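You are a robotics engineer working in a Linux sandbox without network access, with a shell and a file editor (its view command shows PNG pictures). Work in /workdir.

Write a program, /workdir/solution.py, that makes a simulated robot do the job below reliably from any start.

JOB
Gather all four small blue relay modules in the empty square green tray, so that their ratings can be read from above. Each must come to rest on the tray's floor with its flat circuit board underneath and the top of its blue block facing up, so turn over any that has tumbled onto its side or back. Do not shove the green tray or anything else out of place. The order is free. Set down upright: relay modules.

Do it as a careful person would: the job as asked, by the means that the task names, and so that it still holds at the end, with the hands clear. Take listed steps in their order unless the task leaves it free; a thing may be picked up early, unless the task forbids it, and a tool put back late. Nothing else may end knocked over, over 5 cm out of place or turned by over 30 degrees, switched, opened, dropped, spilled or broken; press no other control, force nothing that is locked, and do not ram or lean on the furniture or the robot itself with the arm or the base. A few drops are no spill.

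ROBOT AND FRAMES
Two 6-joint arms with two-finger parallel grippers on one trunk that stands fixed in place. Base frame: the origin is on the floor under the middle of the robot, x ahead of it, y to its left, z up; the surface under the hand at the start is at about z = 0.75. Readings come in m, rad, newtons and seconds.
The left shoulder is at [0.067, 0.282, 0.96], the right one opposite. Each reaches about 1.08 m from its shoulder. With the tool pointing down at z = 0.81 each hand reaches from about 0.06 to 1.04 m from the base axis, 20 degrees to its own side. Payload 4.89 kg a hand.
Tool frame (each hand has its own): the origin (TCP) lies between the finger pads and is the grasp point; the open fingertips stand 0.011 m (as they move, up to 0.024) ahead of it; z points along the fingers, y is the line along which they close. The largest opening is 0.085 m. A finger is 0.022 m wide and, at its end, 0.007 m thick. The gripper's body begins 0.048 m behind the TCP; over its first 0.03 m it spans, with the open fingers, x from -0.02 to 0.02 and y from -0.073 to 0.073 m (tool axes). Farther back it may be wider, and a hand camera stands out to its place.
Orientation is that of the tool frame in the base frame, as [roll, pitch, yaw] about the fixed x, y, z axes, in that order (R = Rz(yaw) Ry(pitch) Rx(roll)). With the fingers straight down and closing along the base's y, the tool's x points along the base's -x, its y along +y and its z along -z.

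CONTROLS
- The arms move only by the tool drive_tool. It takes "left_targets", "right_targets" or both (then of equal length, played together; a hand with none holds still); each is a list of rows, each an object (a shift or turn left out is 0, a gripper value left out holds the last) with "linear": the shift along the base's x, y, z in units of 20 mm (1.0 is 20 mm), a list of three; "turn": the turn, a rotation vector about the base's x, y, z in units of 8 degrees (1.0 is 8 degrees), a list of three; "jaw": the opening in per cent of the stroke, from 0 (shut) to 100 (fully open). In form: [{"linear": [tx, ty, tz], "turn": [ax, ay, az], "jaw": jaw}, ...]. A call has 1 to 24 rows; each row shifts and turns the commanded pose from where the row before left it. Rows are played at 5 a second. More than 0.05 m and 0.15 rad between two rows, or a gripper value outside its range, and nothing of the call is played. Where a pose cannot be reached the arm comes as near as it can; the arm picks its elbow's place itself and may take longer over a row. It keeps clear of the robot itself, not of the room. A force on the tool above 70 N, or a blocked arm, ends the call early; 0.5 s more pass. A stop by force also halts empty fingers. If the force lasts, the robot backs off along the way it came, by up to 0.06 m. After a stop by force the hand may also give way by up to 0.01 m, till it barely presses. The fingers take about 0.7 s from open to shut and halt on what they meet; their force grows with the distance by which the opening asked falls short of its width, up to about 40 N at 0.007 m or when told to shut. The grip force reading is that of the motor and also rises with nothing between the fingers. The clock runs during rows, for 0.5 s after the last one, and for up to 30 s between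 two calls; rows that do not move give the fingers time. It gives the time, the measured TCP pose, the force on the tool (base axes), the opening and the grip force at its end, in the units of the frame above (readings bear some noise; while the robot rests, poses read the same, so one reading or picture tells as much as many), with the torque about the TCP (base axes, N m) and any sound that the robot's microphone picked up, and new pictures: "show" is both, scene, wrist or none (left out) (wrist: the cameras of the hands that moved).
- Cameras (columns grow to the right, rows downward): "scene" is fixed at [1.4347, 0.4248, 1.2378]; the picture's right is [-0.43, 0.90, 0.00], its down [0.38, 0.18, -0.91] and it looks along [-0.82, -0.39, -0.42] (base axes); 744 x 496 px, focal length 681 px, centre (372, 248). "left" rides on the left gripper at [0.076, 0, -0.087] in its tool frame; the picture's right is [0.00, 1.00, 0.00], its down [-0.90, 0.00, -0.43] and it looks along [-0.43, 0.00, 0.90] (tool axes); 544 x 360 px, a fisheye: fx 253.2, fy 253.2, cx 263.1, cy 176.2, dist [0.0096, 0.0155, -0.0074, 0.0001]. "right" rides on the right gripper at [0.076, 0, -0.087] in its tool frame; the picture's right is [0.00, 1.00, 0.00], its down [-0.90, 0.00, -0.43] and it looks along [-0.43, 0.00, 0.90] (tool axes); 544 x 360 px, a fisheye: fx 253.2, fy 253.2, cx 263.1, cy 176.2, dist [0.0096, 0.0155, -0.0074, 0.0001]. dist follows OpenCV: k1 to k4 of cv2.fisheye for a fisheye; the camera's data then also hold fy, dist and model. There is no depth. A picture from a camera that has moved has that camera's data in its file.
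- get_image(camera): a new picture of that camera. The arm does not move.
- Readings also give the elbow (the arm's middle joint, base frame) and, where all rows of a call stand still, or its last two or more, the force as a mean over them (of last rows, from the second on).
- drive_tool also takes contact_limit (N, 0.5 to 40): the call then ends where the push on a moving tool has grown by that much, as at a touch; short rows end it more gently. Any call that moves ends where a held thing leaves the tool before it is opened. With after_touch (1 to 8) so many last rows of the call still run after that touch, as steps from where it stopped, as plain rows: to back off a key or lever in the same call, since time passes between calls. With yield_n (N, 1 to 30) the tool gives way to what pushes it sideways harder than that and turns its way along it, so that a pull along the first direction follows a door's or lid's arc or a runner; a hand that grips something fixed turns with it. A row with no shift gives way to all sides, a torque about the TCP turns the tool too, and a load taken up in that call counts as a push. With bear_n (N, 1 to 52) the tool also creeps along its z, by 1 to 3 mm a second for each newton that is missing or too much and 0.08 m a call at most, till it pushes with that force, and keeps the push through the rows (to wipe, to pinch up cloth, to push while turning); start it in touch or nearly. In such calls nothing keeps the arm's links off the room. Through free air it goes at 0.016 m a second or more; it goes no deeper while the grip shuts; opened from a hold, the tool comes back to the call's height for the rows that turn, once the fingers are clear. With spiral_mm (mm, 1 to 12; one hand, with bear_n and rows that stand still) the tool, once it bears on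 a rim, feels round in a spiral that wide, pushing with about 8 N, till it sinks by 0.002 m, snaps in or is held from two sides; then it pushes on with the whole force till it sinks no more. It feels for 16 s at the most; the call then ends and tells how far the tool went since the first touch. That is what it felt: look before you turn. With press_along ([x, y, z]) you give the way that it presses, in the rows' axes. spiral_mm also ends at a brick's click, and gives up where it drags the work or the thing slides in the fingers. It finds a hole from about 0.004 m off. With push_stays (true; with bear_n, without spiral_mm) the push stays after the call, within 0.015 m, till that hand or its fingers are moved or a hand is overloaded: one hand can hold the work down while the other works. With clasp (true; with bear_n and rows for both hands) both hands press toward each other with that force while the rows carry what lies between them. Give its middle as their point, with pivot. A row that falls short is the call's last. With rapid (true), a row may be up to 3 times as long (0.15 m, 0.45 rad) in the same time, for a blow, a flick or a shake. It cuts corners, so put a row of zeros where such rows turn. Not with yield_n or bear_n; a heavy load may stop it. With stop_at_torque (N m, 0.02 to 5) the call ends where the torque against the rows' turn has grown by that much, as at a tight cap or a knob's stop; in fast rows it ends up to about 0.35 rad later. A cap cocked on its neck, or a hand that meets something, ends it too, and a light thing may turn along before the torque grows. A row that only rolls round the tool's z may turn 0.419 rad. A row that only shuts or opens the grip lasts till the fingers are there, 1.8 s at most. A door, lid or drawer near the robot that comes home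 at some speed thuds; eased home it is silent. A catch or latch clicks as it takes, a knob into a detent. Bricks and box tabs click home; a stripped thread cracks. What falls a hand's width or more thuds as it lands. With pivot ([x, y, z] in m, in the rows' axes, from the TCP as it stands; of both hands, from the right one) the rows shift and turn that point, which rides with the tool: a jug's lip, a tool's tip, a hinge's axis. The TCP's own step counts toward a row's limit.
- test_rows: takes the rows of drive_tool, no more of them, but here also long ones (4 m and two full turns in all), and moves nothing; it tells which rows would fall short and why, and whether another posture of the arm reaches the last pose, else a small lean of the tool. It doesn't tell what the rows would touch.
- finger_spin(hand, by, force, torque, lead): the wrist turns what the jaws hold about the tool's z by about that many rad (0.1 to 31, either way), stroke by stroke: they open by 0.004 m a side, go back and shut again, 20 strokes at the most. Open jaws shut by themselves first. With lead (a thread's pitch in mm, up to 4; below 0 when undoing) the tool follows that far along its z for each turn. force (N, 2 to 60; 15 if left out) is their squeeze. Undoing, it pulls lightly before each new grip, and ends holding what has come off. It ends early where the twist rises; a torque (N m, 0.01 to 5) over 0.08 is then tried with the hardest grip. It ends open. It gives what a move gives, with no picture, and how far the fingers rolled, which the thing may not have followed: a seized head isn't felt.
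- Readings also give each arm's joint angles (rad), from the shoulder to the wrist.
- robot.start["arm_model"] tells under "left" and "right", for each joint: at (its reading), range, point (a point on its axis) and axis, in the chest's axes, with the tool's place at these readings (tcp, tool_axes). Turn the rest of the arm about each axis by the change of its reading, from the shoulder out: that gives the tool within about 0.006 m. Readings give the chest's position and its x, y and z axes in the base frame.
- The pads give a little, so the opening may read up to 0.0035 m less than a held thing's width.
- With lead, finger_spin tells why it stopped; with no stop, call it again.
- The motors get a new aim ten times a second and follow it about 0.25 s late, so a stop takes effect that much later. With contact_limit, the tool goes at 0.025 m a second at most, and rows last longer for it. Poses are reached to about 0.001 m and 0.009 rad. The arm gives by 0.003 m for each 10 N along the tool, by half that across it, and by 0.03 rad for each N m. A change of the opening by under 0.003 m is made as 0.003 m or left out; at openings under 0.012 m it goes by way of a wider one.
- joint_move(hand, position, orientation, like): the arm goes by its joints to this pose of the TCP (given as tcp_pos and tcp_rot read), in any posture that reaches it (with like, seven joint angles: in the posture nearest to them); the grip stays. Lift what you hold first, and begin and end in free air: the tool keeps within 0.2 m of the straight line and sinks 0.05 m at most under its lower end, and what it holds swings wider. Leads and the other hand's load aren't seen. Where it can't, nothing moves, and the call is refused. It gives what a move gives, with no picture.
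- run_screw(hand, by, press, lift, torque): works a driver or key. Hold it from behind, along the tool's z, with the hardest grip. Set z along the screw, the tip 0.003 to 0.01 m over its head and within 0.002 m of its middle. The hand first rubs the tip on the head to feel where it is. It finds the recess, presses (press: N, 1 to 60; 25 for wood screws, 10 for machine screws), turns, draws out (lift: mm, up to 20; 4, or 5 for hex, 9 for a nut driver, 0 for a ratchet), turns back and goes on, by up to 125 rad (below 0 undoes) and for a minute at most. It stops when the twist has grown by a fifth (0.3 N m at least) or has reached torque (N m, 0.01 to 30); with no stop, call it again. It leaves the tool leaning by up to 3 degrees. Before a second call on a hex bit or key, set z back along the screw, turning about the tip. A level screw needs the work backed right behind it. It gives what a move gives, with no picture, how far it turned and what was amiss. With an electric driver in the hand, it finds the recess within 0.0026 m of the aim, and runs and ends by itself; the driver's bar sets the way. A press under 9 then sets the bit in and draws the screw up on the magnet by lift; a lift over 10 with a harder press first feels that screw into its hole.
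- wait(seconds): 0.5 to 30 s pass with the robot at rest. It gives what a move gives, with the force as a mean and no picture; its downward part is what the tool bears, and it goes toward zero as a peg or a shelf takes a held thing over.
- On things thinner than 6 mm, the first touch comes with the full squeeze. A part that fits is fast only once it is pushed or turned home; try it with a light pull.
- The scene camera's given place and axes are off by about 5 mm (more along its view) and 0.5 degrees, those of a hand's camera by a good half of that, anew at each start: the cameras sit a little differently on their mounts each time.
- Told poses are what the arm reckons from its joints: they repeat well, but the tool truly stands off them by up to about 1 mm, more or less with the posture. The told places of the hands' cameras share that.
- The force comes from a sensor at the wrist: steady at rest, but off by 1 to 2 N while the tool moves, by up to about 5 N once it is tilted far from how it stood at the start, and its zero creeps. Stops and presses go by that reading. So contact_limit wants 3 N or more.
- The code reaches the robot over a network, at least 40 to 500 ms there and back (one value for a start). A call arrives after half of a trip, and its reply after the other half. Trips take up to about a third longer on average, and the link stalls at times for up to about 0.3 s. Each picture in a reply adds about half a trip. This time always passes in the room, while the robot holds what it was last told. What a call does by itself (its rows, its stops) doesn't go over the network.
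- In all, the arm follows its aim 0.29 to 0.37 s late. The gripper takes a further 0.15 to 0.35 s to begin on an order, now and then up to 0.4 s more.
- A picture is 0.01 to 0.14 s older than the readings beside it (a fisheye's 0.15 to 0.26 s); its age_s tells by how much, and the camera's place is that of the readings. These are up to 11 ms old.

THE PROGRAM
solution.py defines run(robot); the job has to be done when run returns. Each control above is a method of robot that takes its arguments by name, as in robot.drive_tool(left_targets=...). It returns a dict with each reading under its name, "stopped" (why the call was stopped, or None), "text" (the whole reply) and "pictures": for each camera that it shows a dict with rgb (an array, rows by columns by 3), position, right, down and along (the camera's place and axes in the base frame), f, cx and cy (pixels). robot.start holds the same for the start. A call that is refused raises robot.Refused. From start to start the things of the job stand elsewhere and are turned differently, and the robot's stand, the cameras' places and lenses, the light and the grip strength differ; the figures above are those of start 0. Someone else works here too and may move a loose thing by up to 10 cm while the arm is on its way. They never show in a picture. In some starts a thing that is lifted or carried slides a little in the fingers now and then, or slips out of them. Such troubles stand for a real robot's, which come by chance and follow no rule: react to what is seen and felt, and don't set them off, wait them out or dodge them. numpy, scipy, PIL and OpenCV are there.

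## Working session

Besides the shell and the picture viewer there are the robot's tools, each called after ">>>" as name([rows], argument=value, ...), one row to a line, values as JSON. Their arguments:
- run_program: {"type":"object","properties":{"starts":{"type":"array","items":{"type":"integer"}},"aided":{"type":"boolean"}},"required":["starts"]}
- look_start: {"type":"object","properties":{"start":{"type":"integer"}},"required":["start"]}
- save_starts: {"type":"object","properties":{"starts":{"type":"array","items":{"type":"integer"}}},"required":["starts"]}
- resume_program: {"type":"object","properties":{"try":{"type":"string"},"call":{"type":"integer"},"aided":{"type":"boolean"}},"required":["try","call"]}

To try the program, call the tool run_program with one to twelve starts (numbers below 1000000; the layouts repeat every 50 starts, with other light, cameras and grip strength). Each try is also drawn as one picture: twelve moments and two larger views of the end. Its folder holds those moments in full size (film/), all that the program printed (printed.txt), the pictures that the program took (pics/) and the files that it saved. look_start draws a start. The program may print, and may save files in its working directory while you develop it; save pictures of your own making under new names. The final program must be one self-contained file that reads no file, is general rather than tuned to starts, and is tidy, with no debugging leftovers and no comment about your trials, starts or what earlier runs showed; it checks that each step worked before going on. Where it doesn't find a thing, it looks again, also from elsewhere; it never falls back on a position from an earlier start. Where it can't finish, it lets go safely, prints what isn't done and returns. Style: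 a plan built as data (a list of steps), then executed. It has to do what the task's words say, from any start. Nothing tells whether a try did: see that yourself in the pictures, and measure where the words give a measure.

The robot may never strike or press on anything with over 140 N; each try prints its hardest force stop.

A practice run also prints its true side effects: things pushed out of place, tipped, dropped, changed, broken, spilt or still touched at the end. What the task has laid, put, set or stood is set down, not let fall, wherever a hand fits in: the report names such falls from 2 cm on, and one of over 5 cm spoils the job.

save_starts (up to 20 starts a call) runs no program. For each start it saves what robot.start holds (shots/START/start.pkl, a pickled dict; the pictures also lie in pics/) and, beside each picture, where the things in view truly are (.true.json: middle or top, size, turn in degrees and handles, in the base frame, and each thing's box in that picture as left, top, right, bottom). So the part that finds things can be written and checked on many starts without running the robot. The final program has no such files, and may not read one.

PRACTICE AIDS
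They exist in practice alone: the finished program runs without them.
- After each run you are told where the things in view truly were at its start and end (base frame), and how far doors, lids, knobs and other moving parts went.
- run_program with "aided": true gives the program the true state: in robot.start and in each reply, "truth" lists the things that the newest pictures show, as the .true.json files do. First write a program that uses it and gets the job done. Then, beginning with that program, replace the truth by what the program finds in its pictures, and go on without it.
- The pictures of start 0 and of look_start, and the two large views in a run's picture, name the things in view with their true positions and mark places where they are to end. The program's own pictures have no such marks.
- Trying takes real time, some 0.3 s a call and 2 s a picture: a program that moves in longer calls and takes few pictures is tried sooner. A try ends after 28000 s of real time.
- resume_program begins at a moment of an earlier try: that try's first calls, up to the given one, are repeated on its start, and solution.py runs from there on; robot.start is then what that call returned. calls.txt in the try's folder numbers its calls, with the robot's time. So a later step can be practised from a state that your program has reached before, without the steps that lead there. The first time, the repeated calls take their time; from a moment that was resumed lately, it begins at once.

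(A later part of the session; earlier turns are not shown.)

View /workdir/pics/fing.png

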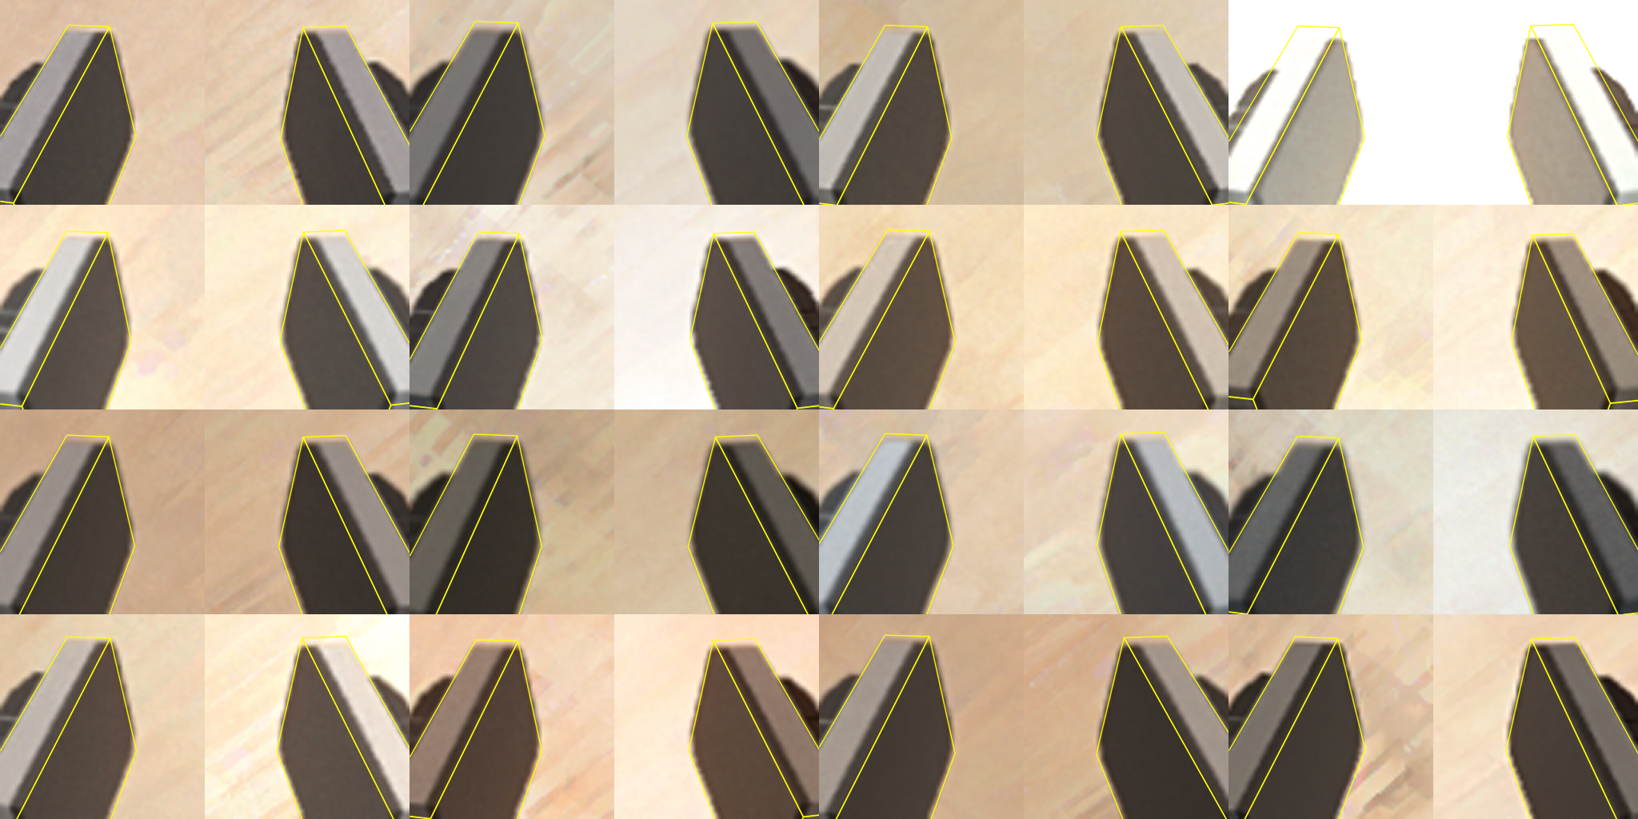

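```bash
cd /workdir && wc -l src/* && cat src/a_shapes.py src/b_camera.py src/c_fit.py
```

```text
  135 src/a_shapes.py
   87 src/b_camera.py
  140 src/c_fit.py
   84 src/d_stereo.py
  233 src/e_find.py
  107 src/f_arms.py
  232 src/g_plan.py
  405 src/h_job.py
 1423 total
"""Gather the four relay modules upright in the green tray.

The hand cameras survey the bench: box models fitted to the pictures give the poses of the tray
and the modules, and stereo matching gives a height map of everything else. Each move of a module
is planned as a list of steps against that map and the arms' reach, executed, and checked by
looking again. A tumbled module is turned on a free patch of the table, a quarter turn at a time.
"""
import copy
import itertools
from collections import namedtuple
from dataclasses import dataclass
from functools import lru_cache

import cv2
import numpy as np
from scipy import fft
from scipy.spatial import cKDTree
from scipy.spatial.transform import Rotation

# ---------------------------------------------------------------------------- poses and shapes

MM = 0.001
TABLE = 0.75
HANDS = ("left", "right")
X, Y, Z = np.eye(3)
POINTING_DOWN = np.diag([-1.0, 1.0, -1.0])


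def turn(axis, angle=1.0):
    return cv2.Rodrigues(np.asarray(axis, float) * angle)[0]


def turn_between(start, end):
    return Rotation.from_matrix(end @ start.T).as_rotvec()


def norm(v):
    return np.linalg.norm(v, axis=-1)


def unit(v):
    return v / (norm(v)[..., None] + 1e-12)


@dataclass(eq=False)
class Pose:
    """A frame: its origin p and its axes, the columns of R."""
    p: np.ndarray
    R: np.ndarray

    def __matmul__(self, other):
        return Pose(self.p + self.R @ other.p, self.R @ other.R)

    def __call__(self, points):
        return points @ self.R.T + self.p

    def inverse(self):
        return Pose(-self.R.T @ self.p, self.R.T)

    def shifted(self, shift):
        return Pose(self.p + shift, self.R)

    def nudged(self, twist):
        return Pose(self.p + twist[:3], turn(twist[3:]) @ self.R)

    def near(self, other, metres, degrees):
        return (norm(self.p - other.p) < metres
                and norm(turn_between(self.R, other.R)) < np.radians(degrees))


def box(x, y, z):
    """The eight corners of a box whose spans are given in millimetres."""
    return np.array(list(itertools.product(sorted(x), sorted(y), sorted(z)))) * MM


def surface_points(boxes, spacing):
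    points = []
    for corners in boxes:
        edges = corners[[4, 2, 1]] - corners[0]
        shares = np.array(list(itertools.product(*[np.linspace(0, 1, int(n) + 2) for n in norm(edges) / spacing])))
        points.append(corners[0] + shares[(shares % 1 == 0).any(axis=1)] @ edges)
    return np.vstack(points)


FACES = np.array([[0, 1, 3, 2], [4, 6, 7, 5], [0, 4, 5, 1], [2, 3, 7, 6], [0, 2, 6, 4], [1, 5, 7, 3]])

# A module's frame: x across, y from the terminal to the pin header, z from the board to the label.
BOARD = box((-8.5, 8.5), (-19.5, 19.5), (-7.7, -6.3))
TERMINAL = box((-7.4, 7.4), (-17.9, -10.6), (-6.3, 2.2))
BLOCK = box((-7.5, 7.5), (-6.4, 12.4), (-6.3, 8.3))
HEADER = box((-5.6, 2.6), (15.4, 17.9), (-6.3, -4.0))
SOLDER_PINS = box((-8.5, 8.5), (-19.5, 19.5), (-8.7, -7.7))
MODULE = np.array([BOARD, TERMINAL, BLOCK, HEADER])
MODULE_CORNERS = np.vstack([*MODULE, SOLDER_PINS])

# The tray's frame lies in the middle of its underside.
TRAY = np.array([box((-50, 50), (-50, 50), (0, 20))])
TRAY_WALLS = np.array([box((47, 50), (-50, 50), (0, 20)) @ turn(Z, k * np.pi / 2) for k in range(4)])
TRAY_FLOOR, TRAY_INSIDE = 2 * MM, 47 * MM


def fingertip(opening):
    """How far the fingertips stand ahead of the TCP; they swing forward as they close."""
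    return np.sqrt(0.0571 ** 2 - (opening / 2 - 0.0049) ** 2) - 0.0328


def link(half_width, start, end, radius):
    """A flat link of the gripper between two joints (y, z), in millimetres."""
    dy, dz = np.subtract(end, start)
    shape = box((-half_width, half_width), (-radius, np.hypot(dy, dz) + radius), (-radius, radius))
    return Pose(np.r_[0, start] * MM, turn(X, np.arctan2(dz, dy)))(shape)


def pad_boxes(opening):
    """The outermost part of both fingers, in the tool frame."""
    w, t = opening / 2 / MM, fingertip(opening) / MM
    return np.array([shape for s in (-1, 1) for shape in (
        box((-11, 11), (s * w, s * (w + 7)), (t - 38, t)),
        box((-8, 8), (s * (w + 7), s * (w + 13)), (t - 45, t - 5)))])


def finger_boxes(opening):
    """Both fingers with their links, and the palm, in the tool frame."""
    w, t = opening / 2 / MM, fingertip(opening) / MM
    knuckle_y, knuckle_z = np.interp(w, (0, 25, 43), (55, 62, 65)), np.interp(w, (0, 43), (-63, -87))
    boxes = [*pad_boxes(opening), box((-20, 20), (-40, 40), (-100, -64))]
    for s in (-1, 1):
        boxes += [link(19.5, (s * (w + 8), t - 45), (s * 13, -77), 5.5),
                  link(13.5, (s * (w + 8), t - 45), (s * (w + 25), t - 53), 5.5),
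                  link(13.5, (s * (w + 25), t - 53), (s * knuckle_y, knuckle_z), 5.5)]
    return boxes


HAND_FITTINGS = [box((62, 94), (-13, 13), (-114, -80)), box((36, 70), (-6, 6), (-118, -98)),
                 box((-58, -30), (-18, 18), (-118, -75))]


# ---------------------------------------------------------------------------- pictures

@lru_cache(maxsize=None)
def pixel_rays(shape, lens):
    """The unit ray of every pixel of a fisheye picture, in the camera's axes."""
    fx, fy, cx, cy, *k = lens
    rows, columns = np.indices(shape)
    flat = np.dstack([(columns - cx) / fx, (rows - cy) / fy])
    angles = np.linspace(0, 1.5, 600)
    angle = np.interp(norm(flat), angles * np.polyval([*k[::-1], 1], angles ** 2), angles)
    return np.dstack([unit(flat) * np.sin(angle)[..., None], np.cos(angle)]).astype(np.float32)


def grown(mask, pixels):
    return cv2.dilate(mask.astype(np.uint8), disc(pixels)) > 0


def disc(radius):
    offsets = np.arange(-int(radius), int(radius) + 1)
    return (np.hypot(offsets[:, None], offsets) <= radius + 0.3).astype(np.uint8)


def blurred(image, sigma):
    return cv2.GaussianBlur(np.asarray(image, np.float32), (0, 0), sigma)


def ramp(value, low, high):
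    return np.clip((value - low) / (high - low), 0, 1)


def blueness(rgb):
    """Like the other tints: 0 for grey, 1 or more for the colour, and below 0 for its opposites."""
    r, g, b = np.moveaxis(rgb, -1, 0)
    b = b + 25 * ramp(b, 243, 251) * ramp(b - r, 3, 12)  # a clipped channel is brighter than it reads
    return np.minimum(b - r, 3 * (b - g) + 15) / 40


def greenness(rgb):
    r, g, b = np.moveaxis(rgb, -1, 0)
    return np.minimum(g - r, 2 * (g - b)) / (6 + 0.12 * g)


class View:
    """A picture from a hand camera, with the state of that hand."""

    def __init__(self, picture, hand, tool, opening):
        self.hand, self.tool, self.opening = hand, tool, opening
        self.rgb = np.asarray(picture["rgb"], np.uint8)
        self.glare = blurred(self.rgb, 0.6)[..., 1:].min(axis=2) > 240  # too bright to show a colour
        self.lens = (picture["f"], picture["fy"], picture["cx"], picture["cy"], *picture["dist"])
        self.rays = pixel_rays(self.rgb.shape[:2], self.lens)
        axes = np.column_stack([picture[name] for name in ("right", "down", "along")])
        self.told = Pose(np.array(picture["position"], float), axes)
        self.mount(np.zeros(3))

    def mount(self, offset, load=()):
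        """Correct the camera's place by an offset in tool axes, and mask out the hand and its load."""
        self.camera = self.told.shifted(self.tool.R @ offset)
        hand = self.silhouette([self.tool(corners) for corners in [*finger_boxes(self.opening), *load]])
        self.visible = ~grown(hand | (self.rays[..., 2] < np.cos(1.02)), 2)

    def silhouette(self, boxes):
        mask = np.zeros(self.rays.shape[:2], np.uint8)
        for corners in boxes:
            outline = cv2.convexHull((self.project(corners) * 16).round().astype(np.int32))
            cv2.fillConvexPoly(mask, outline, 1, shift=4)
        return mask > 0

    def project(self, points):
        fx, fy, cx, cy, *k = self.lens
        local = (points - self.camera.p) @ self.camera.R
        angle = np.minimum(np.arctan2(norm(local[..., :2]), local[..., 2]), 1.5)
        radius = angle * np.polyval([*k[::-1], 1], angle ** 2)
        return unit(local[..., :2]) * radius[..., None] * (fx, fy) + (cx, cy)

    def sample(self, image, grid):
        """The image's values where a two-dimensional grid of points shows in this view."""
        return cv2.remap(image.astype(np.float32), self.project(grid).astype(np.float32), None, cv2.INTER_LINEAR)

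    def share_seen(self, points):
        return float(self.sample(self.visible, points.reshape(1, -1, 3)).mean())

    def on_plane(self, column, row, height):
        ray = self.camera.R @ self.rays[int(round(row)), int(round(column))]
        return self.camera.p + ray * (height - self.camera.p[2]) / min(ray[2], -1e-3)


# ---------------------------------------------------------------------------- fitting box models

def face_cover(boxes, rays, softness):
    """How much of each ray's pixel each face covers; the boxes are given from the camera's place."""
    faces = boxes[:, FACES]
    middles = faces.mean(axis=2)
    outward = unit(middles - boxes.mean(axis=1, keepdims=True))
    facing = (outward * middles).sum(axis=-1) < 0
    sides = unit(np.cross(faces, np.roll(faces, -1, axis=2)))
    sides *= np.sign((sides * middles[:, :, None]).sum(axis=-1))[..., None] / softness
    edge = np.tanh(sides[facing].astype(np.float32) @ rays.T)
    cover = np.zeros((*facing.shape, len(rays)), np.float32)
    cover[facing] = np.maximum(edge[:, 0] + edge[:, 2], 0) * np.maximum(edge[:, 1] + edge[:, 3], 0) / 4
    # A box hides another if it lies wholly beyond one of that one's visible faces.
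    beyond = np.einsum("afk,bck->abfc", outward, boxes) - (outward * middles).sum(axis=-1)[:, None, :, None]
    hidden_by = ((beyond.min(axis=-1) > -1e-5) & facing[:, None]).any(axis=-1)
    open_share = 1 - np.minimum(cover.sum(axis=1), 1)
    for index, in_front in enumerate(hidden_by):
        cover[index] *= open_share[in_front].prod(axis=0)
    return cover.reshape(-1, len(rays)).T


class Patch:
    """The part of a view around a thing of one colour, and how it would look without that thing."""

    TINT_WEIGHT = 60.0

    def __init__(self, view, centre, radius, tint_of, ignore=(), outline_only=False):
        self.view = view
        reach = radius * view.lens[0] / norm(centre - view.camera.p) * 1.2 + 8
        size = view.rgb.shape[1::-1]
        self.corner = np.clip(view.project(centre) - reach, 0, np.subtract(size, 8)).astype(int)
        end = np.clip(view.project(centre) + reach, self.corner + 8, size).astype(int)
        window = self.window = np.s_[self.corner[1]:end[1], self.corner[0]:end[0]]
        rgb = view.rgb[window].astype(np.float32)
        self.rays = view.rays[window] @ view.camera.R.T.astype(np.float32)
        self.usable = view.visible[window] & ~grown(self.silhouette(ignore), 1)
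        tint = tint_of(blurred(rgb, 0.6))
        plain = (~grown(blurred(tint, 0.8) > 0.4, 2) & view.visible[window]).astype(np.float32)[..., None]
        weighted = np.dstack([rgb * plain, plain])
        spread = weighted + sum(w * blurred(weighted, s) for s, w in ((1.5, 1e-2), (5, 1e-4), (15, 1e-6)))
        background = spread[..., :3] / (spread[..., 3:] + 1e-15)
        ambient = np.minimum(tint_of(background), 0.5)
        self.tint = ramp((tint - ambient) / (1 - ambient), 0.3, 0.7) * (1 - plain[..., 0])
        self.likely = np.maximum(self.tint, 0.45 * view.glare[window])
        if outline_only:
            rgb = background = np.zeros_like(rgb)
        self.background = np.dstack([background, np.zeros_like(tint)])
        self.seen = np.dstack([rgb, self.TINT_WEIGHT * self.likely])

    def silhouette(self, boxes):
        return self.view.silhouette(boxes)[self.window]

    def redrawn(self, grid):
        """At a grid of points, from -1 to 1: whether the thing shows there, and whether it is light or dark."""
        brightness = self.seen[..., :3].mean(axis=2) + 5
        usual = np.average(np.log(brightness), weights=self.tint * self.usable + 1e-9)
        layers = np.dstack([2 * self.likely - 1, np.tanh(3 * (np.log(brightness) - usual)) * self.tint])
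        return cv2.remap((layers * self.usable[..., None]).astype(np.float32),
                         (self.view.project(grid) - self.corner).astype(np.float32), None, cv2.INTER_LINEAR)

    def pixels_around(self, boxes, margin):
        inside = self.silhouette(boxes)
        chosen = grown(inside, margin) & self.usable
        return self.rays[chosen], self.seen[chosen] - self.background[chosen], self.background[chosen]


def robust(residual):
    return np.sqrt((residual ** 2).sum(axis=-1) + 15.0 ** 2)


def fit_boxes(patches, boxes_in, spreads, rounds=8):
    """Find the parameters with which a box model looks most like the patches.

    boxes_in(parameters, view) gives the model's boxes, and spreads tells how far each parameter may
    plausibly lie from zero. Returns the parameters and how much of the pictures the model explains.
    """
    spreads = np.asarray(spreads, float)
    count, probe = len(spreads), 0.003
    state, gain, pixels = np.zeros(count), 0.0, []
    for number in range(rounds + 1):
        if number % 4 == 0:
            pixels = [patch.pixels_around(boxes_in(state * spreads, patch.view), 5) for patch in patches]
        curvature, slope, gain = 30 * np.eye(count), -30 * state, 0.0
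        for patch, (rays, wanted, background) in zip(patches, pixels):
            if len(rays) < 20:
                continue
            view = patch.view
            softness = (2.0 if number < rounds // 3 else 1.1) / view.lens[0]
            probes = np.vstack([state, state + probe * np.eye(count)]) if number < rounds else [state]
            covers = [face_cover(boxes_in(s * spreads, view) - view.camera.p, rays, softness) for s in probes]
            cover = covers[0]
            front = wanted + cover.sum(axis=1, keepdims=True) * background
            mean = front.sum(axis=0) / (cover.sum() + 1)
            colours = np.linalg.solve(cover.T @ cover + 0.5 * np.eye(cover.shape[1]), cover.T @ front + 0.5 * mean)
            colours = np.clip(colours, 0, 255).astype(np.float32)
            colours[:, 3] = Patch.TINT_WEIGHT
            drawn = [c @ colours - c.sum(axis=1, keepdims=True) * background for c in covers]
            residual = wanted - drawn[0]
            gain += float((robust(wanted[:, 3:]) - robust(residual)).sum())
            if number < rounds:
                weight = robust(residual)[:, None] ** -0.5
                jacobian = np.array([((d - drawn[0]) * weight).ravel() for d in drawn[1:]]) / probe
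                curvature += jacobian @ jacobian.T
                slope += jacobian @ (residual * weight).ravel()
        if number < rounds:
            step = 1.3 * np.linalg.solve(curvature + 0.002 * np.diag(np.diag(curvature)), slope)
            state += step / max(1.0, np.abs(step).max() / 0.7)
    return state * spreads, gain


def fit_pose(patches, shape, pose, freedoms, rounds=8):
    """Refine a pose along the given twists, each scaled to its plausible error."""
    amounts, gain = fit_boxes(patches, lambda a, _: pose.nudged(a @ freedoms)(shape), np.ones(len(freedoms)), rounds)
    return pose.nudged(amounts @ freedoms), gain


ANY_WAY = np.diag([4 * MM, 4 * MM, 4 * MM, 0.2, 0.2, 0.2])
LEVEL = ANY_WAY[[0, 1, 2, 5]]
SLIDING = ANY_WAY[[0, 1, 5]]


def darkness(rgb):
    return 2.5 * (0.95 - rgb[..., 0] / (np.percentile(rgb[..., 0], 85) + 1))


def mount_offset(views):
    """How far a hand's camera sits off its told place, from the far corners of its open, dark pads."""
    view = copy.copy(views[0])
    view.rgb = np.sort([v.rgb for v in views], axis=0)[int(0.85 * len(views))]
    view.visible = np.ones_like(view.visible)
    pads = pad_boxes(view.opening)[::2] + (0.8 * MM, 0, MM)  # as their rounded outline shows
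    fingers = view.tool
    for _ in range(4):
        patches = [Patch(view, fingers(corner), 5 * MM, darkness) for corner in (pads[0, 3], pads[1, 1])]
        fingers, _ = fit_pose(patches, pads, fingers, ANY_WAY[:3], rounds=12)
    offset = view.tool.R.T @ (view.tool.p - fingers.p)
    return offset if norm(offset) < 15 * MM else np.zeros(3)
```

```bash
cd /workdir && cat src/d_stereo.py src/e_find.py
```

```text
# ---------------------------------------------------------------------------- stereo

MAP_CORNER, MAP_SIZE = np.array([0.0, -0.8]), (1400, 1600)  # one cell is a millimetre


def plane_grid(low, high, cell, height):
    xs, ys = np.meshgrid(np.arange(low[0], high[0], cell), np.arange(low[1], high[1], cell))
    return np.dstack([xs, ys, np.full_like(xs, height)])


class TopView:
    """A view redrawn on the table's plane, ready for stereo matching."""

    CELL = 1.6 * MM

    def __init__(self, view):
        self.eye = view.camera.p
        self.height = self.eye[2] - TABLE
        middle = view.on_plane(view.lens[2], view.lens[3], TABLE)[:2]
        self.corner = middle - 1.1 * self.height
        grid = plane_grid(self.corner, middle + 1.1 * self.height, self.CELL, TABLE)
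        valid = (view.sample(view.visible, grid) > 0.99).astype(np.float32)
        shade = np.log(view.sample(blurred(view.rgb, 0.6), grid) + 25) * valid[..., None]
        local_mean = blurred(shade, 2.5) / (blurred(valid, 2.5)[..., None] + 1e-6)
        self.detail = (shade - local_mean) * valid[..., None]
        levels = np.clip((blurred(shade, 0.6) - 3.2) * 100, 0, 255).astype(np.uint8)
        self.valid = ~grown(valid == 0, 3)
        contrast = cv2.morphologyEx(levels, cv2.MORPH_GRADIENT, disc(1)).max(axis=2)
        outshone = contrast < 0.35 * cv2.dilate(contrast, disc(7))  # these would take on their neighbour's height
        self.edges = (cv2.Canny(levels, 12, 24, L2gradient=True) > 0) & self.valid & ~outshone
        self.places = grid[self.edges, :2]

    def warp_from(self, other, rise):
        """The other top view as it would show here if everything stood that far above the table."""
        mine, theirs = 1 - rise / self.height, 1 - rise / other.height
        origin = other.eye[:2] + (self.eye[:2] + (self.corner - self.eye[:2]) * mine - other.eye[:2]) / theirs
        matrix = np.c_[mine / theirs * np.eye(2), (origin - other.corner) / self.CELL]
        return cv2.warpAffine(other.detail, matrix, self.edges.shape[::-1],
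                              flags=cv2.INTER_LINEAR | cv2.WARP_INVERSE_MAP)

    def edge_points(self, others):
        """This view's edges as points in space, without those that lie on the room's floor."""
        def window_sum(image):
            return cv2.GaussianBlur(cv2.transform(image, np.ones((1, 3))), (9, 9), 2.0)[self.edges]

        rises = np.r_[-TABLE + np.array([-0.06, 0, 0.06]), self.height * (1 - 1 / np.arange(0.92, 2.6, 0.022))]
        energy = window_sum(self.detail ** 2)
        matches = np.empty((len(rises), len(others), len(energy)), np.float32)
        for (i, rise), (j, other) in itertools.product(enumerate(rises), enumerate(others)):
            warped = self.warp_from(other, rise)
            matches[i, j] = 2 * window_sum(warped * self.detail) / (window_sum(warped ** 2) + energy)
        scores = np.sort(matches, axis=1)[:, -2:].mean(axis=1)
        peak, best = scores.argmax(axis=0), scores.max(axis=0)
        away = np.abs(np.arange(len(rises))[:, None] - peak)
        rival = np.where(away > 5, scores, -1).max(axis=0)
        weights = np.exp(20 * (scores - best)) * (away <= 2)
        rise = rises @ weights / weights.sum(axis=0)
        sure = (best > 0.7) & (1 - rival > 1.4 * (1 - best) + 0.02)
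        points = np.c_[self.eye[:2] + (self.places - self.eye[:2]) * (1 - rise / self.height)[:, None], TABLE + rise]
        return points[sure & (rise > 0.003)]


def stereo_points(tops):
    """Points on the edges of the things that stand on the table, as far as two views agree on them."""
    clouds = [top.edge_points(sorted(tops, key=lambda other: norm(other.eye - top.eye))[1:5]) for top in tops]
    points = np.vstack(clouds)
    support = sum(np.isfinite(cKDTree(cloud).query(points, distance_upper_bound=3 * MM)[0]) for cloud in clouds)
    points = points[(support >= 2) & (points[:, 2] > TABLE + 6 * MM)]
    return points[cKDTree(points).query_ball_point(points, 6 * MM, return_length=True) >= 10]


def bare_table(tops):
    """A mask of the map where the table's faint grain, and nothing else, shows alike in the views."""
    sums = 0
    for top in tops:
        grain = top.detail.mean(axis=2)
        faint = top.valid & ~grown(abs(grain) > 0.08, 5)
        layers = np.dstack([grain, grain ** 2, np.ones_like(grain)]) * faint[..., None]
        placing = np.c_[top.CELL * np.eye(2), top.corner - MAP_CORNER] / MM
        sums = sums + cv2.warpAffine(layers, placing, MAP_SIZE)
    total, squares, count = np.moveaxis(sums, -1, 0)
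    return (blurred(total ** 2 - squares, 12) > 0.3 * blurred((count - 1) * squares, 12)) & (count > 2.5)


# ---------------------------------------------------------------------------- finding things

# How a module can lie on a flat surface: upright, on either side, on its back, on either end.
RESTS = [turn(axis, np.radians(angle)) for axis, angle in
         ((Y, 0), (Y, 94), (Y, -94), (Y, 180), (X, 93), (X, -115))]
ALL_WAYS = Rotation.from_quat([np.insert(rest, k, 1) for k in range(4)
                               for rest in itertools.product(np.tan(np.radians([-36, -18, 0, 18, 36])), repeat=3)]).as_matrix()
SURE_MATCH, GOOD_MATCH, FAIR_MATCH, POOR_MATCH = 0.88, 0.74, 0.62, 0.5
SPOT_HEIGHTS = TABLE + np.arange(9, 150, 3) * MM
ALWAYS = False; DBG = []


def relay_blueness(rgb):
    """The sky blue of a relay's block, as against the navy and violet of handles and cases."""
    r, g, b = np.moveaxis(rgb, -1, 0)
    return blueness(rgb) * ramp((g - r) / np.maximum(b - r, 1), 0.15, 0.3)


def underside(pose):
    return pose(MODULE_CORNERS)[:, 2].min()


def standing(R, place, surface):
    """The pose of a module that rests on a surface at the given height."""
    return Pose(np.r_[place[:2], surface - (MODULE_CORNERS @ R[2]).min()], R)


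def tilt(R):
    return np.degrees(np.arccos(np.clip(R[2, 2], -1, 1)))


def within(pose, shape, margin, points):
    """Whether each point lies in the bounding box of a shape, grown by a margin."""
    local = pose.inverse()(points)
    return ((local > shape.min(axis=(0, 1)) - margin) & (local < shape.max(axis=(0, 1)) + margin)).all(axis=-1)


def boxes_of(poses):
    return [corners for pose in poses for corners in pose(MODULE)]


def match_of(patches, boxes):
    """From 0 to 1: how fully the colour fills the model's outline without spilling over it."""
    filled, total = 0.0, 40.0
    for patch in patches:
        inside = patch.silhouette(boxes)
        core = ~grown(~inside, 1) & patch.usable
        reach = 2 + 5 * MM * patch.view.lens[0] / norm(boxes[0][0] - patch.view.camera.p)
        around = grown(inside, reach) & ~grown(inside, 1) & patch.usable
        filled += patch.likely[core].sum()
        total += core.sum() + patch.tint[around].sum()
    return filled / total


def module_patches(views, centre, others, tray):
    """Patches around a module, without the other modules and the walls of the tray that stand before it."""
    patches = [Patch(view, centre, 40 * MM, blueness, boxes_of(others)) for view in views]
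    for patch, wall in itertools.product(patches, tray(TRAY_WALLS) if tray else ()):
        if np.prod(([patch.view.camera.p, centre] - wall[0]) @ (wall[4] - wall[0])) < 0:
            patch.usable &= ~(patch.silhouette([wall]) & (patch.tint < 0.5))
    return patches


def module_match(patches, pose):
    """The match of a module's outline, marked down where the blue in it is dull."""
    r, _, b, _ = np.vstack([patch.seen[patch.silhouette(pose(MODULE)) & patch.usable] for patch in patches]).T
    return match_of(patches, pose(MODULE)) * np.interp(np.percentile(np.r_[0, b - r], 80), (48, 66), (0.7, 1))


def spread_views(views, points, count):
    """A few near views that show the points from directions as different as can be."""
    centre = points.reshape(-1, 3).mean(axis=0)
    views, chosen = [view for view in views if view.share_seen(points) > 0.7], []

    def merit(view):
        way = view.camera.p - centre
        apart = min([norm(unit(way) - unit(other.camera.p - centre)) for other in chosen], default=1)
        return min(apart, 0.6) / norm(way) ** 2

    while views and len(chosen) < count:
        chosen.append(max(views, key=merit))
        views.remove(chosen[-1])
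    return chosen


def coloured_spots(views, tint_of, size, heights, ignore=()):
    """Points that look coloured, in blobs of about that size, from most views; with those views."""
    blobs, lines = [], []
    for view in views:
        pixels = size * view.lens[0] / (view.camera.p[2] - TABLE)
        tint = ramp(tint_of(blurred(view.rgb, 0.6)), 0.45, 0.95)
        blob = blurred(tint * (view.visible & ~view.silhouette(ignore)), 0.25 * pixels)
        peaks = (blob > 0.45) & (blob >= cv2.dilate(blob, np.ones((9, 9))))
        blobs.append(blob)
        lines += [[view.on_plane(*middle, height) for height in heights]
                  for middle in cv2.connectedComponentsWithStats(peaks.astype(np.uint8))[3][1:]]
    if not lines:
        return []
    lines = np.array(lines)
    colour = np.array([view.sample(blob, lines) for view, blob in zip(views, blobs)])
    weight = np.array([view.sample(view.visible, lines) * unit(view.camera.p - lines)[..., 2] ** 4 for view in views])
    support = (colour * weight).sum(axis=0) / (weight.sum(axis=0) + 0.4 * weight.max(axis=0) + 0.05)
    spots = []
    for line in np.argsort(-support.max(axis=1)):
        level = support[line].argmax()
        point = lines[line, level]
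        on_map = (abs((point[:2] - MAP_CORNER) / MM / MAP_SIZE - 0.5) < 0.5).all()
        if on_map and support[line, level] > 0.3 and all(norm(point - other) > size for other, _ in spots):
            spots.append((point, [view for view, c in zip(views, colour[:, line, level]) if c > 0.4]))
    return spots


def templates(boxes, ways, cell):
    """How boxes show on a level plane, seen along each way: their outline, and their light top and dark sides."""
    images = np.zeros((len(ways), 64, 64, 2), np.float32)
    faces = boxes[:, FACES]
    outward = unit(faces.mean(axis=2) - boxes.mean(axis=1, keepdims=True))
    light = ramp(outward[..., 2], 0.2, 0.9) * ramp(faces[..., 2].max(axis=2), -6 * MM, 0) - 0.5
    for image, way in zip(images, ways):
        outlines = ((faces[..., :2] - faces[..., 2:] * way[:2] / way[2]) / cell + 32) * 16
        for index in np.argsort(-boxes.mean(axis=1) @ way):
            for face in np.flatnonzero(outward[index] @ way < 0):
                cv2.fillConvexPoly(image, outlines[index, face].astype(np.int32), (1, light[index, face]), shift=4)
    return images


def rough_poses(patches, shape, centre, orientations):
    """For each orientation, the score and pose near the centre where its templates fit best; the best first."""
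    cell, ways = norm(shape).max() / 16, [centre - patch.view.camera.p for patch in patches]
    grids = [plane_grid(centre - 32 * cell, centre + 31.5 * cell, cell, centre[2] + rise * MM) for rise in (-4, 0, 4)]
    maps = fft.rfft2([[patch.redrawn(grid) for patch in patches] for grid in grids], axes=(2, 3))
    found = []
    for R in orientations:
        wanted = fft.rfft2(templates(shape @ R.T, ways, cell), axes=(1, 2)).conj()
        scores = fft.fftshift(fft.irfft2(np.einsum("lvrck,vrck->lrc", maps, wanted)), axes=(1, 2))[:, 19:46, 19:46]
        level, row, column = np.unravel_index(scores.argmax(), scores.shape)
        found.append((scores.max(), Pose(grids[level][row + 19, column + 19], R)))
    return sorted(found, key=lambda item: -item[0])


def distinct(ranked, metres, degrees, count):
    """The first few of the ranked pairs of a number and a pose, leaving out those like an earlier one."""
    kept = []
    for item in ranked:
        if len(kept) < count and not any(item[1].near(other, metres, degrees) for _, other in kept):
            kept.append(item)
    return kept


def module_at(views, centre, others, tray):
    """The pose of the module near a point, whichever way it lies, and how well it matches."""
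    def best_fits(poses, freedoms, rounds):
        return sorted((fit_pose(patches, MODULE, pose, freedoms, rounds) for pose in poses), key=lambda fit: -fit[1])

    patches = module_patches(spread_views(views, centre + BLOCK, 4), centre, others, tray)
    if len(patches) < 2:
        return None, 0.0
    guesses = []
    for rest in RESTS:
        headings = [turn(Z, k * np.pi / 12) @ rest for k in range(24)]
        guesses += distinct(rough_poses(patches, MODULE, centre, headings), 1, 60, 2)
    bar = 0.75 * max(score for score, _ in guesses)
    if bar < 50:
        return None, 0.0
    starts = [pose for pose, _ in best_fits([pose for score, pose in guesses if score >= bar], LEVEL, 7)[:3]]
    flat, flat_gain = fit_pose(patches, MODULE, starts[0], LEVEL)
    if module_match(patches, flat) < SURE_MATCH or underside(flat) > TABLE + 4 * MM:
        starts += [pose for _, pose in distinct(rough_poses(patches, MODULE, flat.p, ALL_WAYS), 1, 45, 5)]
    leaning, leaning_gain = best_fits(starts, ANY_WAY, 12)[0]
    pose = leaning if leaning_gain > flat_gain + 0.03 * abs(flat_gain) and not leaning.near(flat, 1, 8) else flat
    match, height = module_match(patches, pose), underside(pose) - TABLE
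    DBG.append((leaning_gain / flat_gain, module_match(patches, flat), match))
    if pose is flat and height < 1.5 * MM:
        pose, _ = fit_pose(patches, MODULE, pose.shifted(-height * Z), SLIDING, rounds=5)
    return pose, match if height > -8 * MM else 0.0


def find_modules(views, known, wanted, tray, decoys, hints=()):
    """The poses and matches of up to so many modules other than the known ones, sought first at the hints.

    Where good matches are too few, fair ones are taken too, unless they lie at a known decoy.
    """
    def places():
        yield from ((hint, views) for hint in hints)
        count = None
        while count != len(found):  # a module may show as a spot of its own only once its neighbour is known
            count = len(found)
            yield from coloured_spots(views, relay_blueness, 17 * MM, SPOT_HEIGHTS, boxes_of([*known, *found]))[:20]

    def try_at(point, showing):
        pose, match = module_at(showing, point, [*known, *found], tray)
        least = (POOR_MATCH if tray and norm(point - tray.p) < 0.09 else
                 GOOD_MATCH if any(norm(point - decoy) < 0.025 for decoy in decoys) else FAIR_MATCH)
        if match > least and all(norm(pose.p - other.p) > 11 * MM for other in [*known, *found]):
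            found[pose] = match
        else:
            empty.append(point)

    found, empty = {}, []
    for place, showing in places():
        if sum(match > GOOD_MATCH for match in found.values()) >= wanted or len(found) > wanted + 3:
            break
        taken = any(within(pose, MODULE, 2 * MM, place) for pose in [*known, *found])
        if not taken and all(norm(place - point) > 5 * MM for point in empty):
            try_at(place, showing)
    for first in sorted(found, key=found.get):  # fit those again whose neighbours weren't yet known
        if found[first] < SURE_MATCH and sum(norm(first.p - pose.p) < 0.05 for pose in found) > 1:
            del found[first]
            try_at(first.p, views)
    return dict(sorted(found.items(), key=lambda item: -item[1])[:wanted])


def track(views, shape, pose, ignore):
    """Refine the pose of the tray or a module that should lie about there; also tells how well it matches."""
    tint_of, hollow = (greenness, True) if shape is TRAY else (blueness, False)
    patches = [Patch(view, pose.p, norm(shape).max() + 12 * MM, tint_of, ignore, hollow) for view in views]
    pose, _ = fit_pose(patches, shape, pose, SLIDING, rounds=16)
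    return pose, match_of(patches, pose(shape))


def find_tray(views, ignore):
    for point, showing in coloured_spots(views, greenness, 80 * MM, [TABLE + 10 * MM])[:5]:
        centre = point - 10 * MM * Z
        showing = spread_views(showing, centre + TRAY, 4)
        if showing:
            patches = [Patch(view, centre, 0.12, greenness, ignore, outline_only=True) for view in showing]
            _, pose = rough_poses(patches, TRAY, centre, [turn(Z, a * np.pi / 36) for a in range(18)])[0]
            pose, match = track(showing, TRAY, Pose(np.r_[pose.p[:2], TABLE], pose.R), ignore)
            if match > GOOD_MATCH:
                return pose
    return None
```

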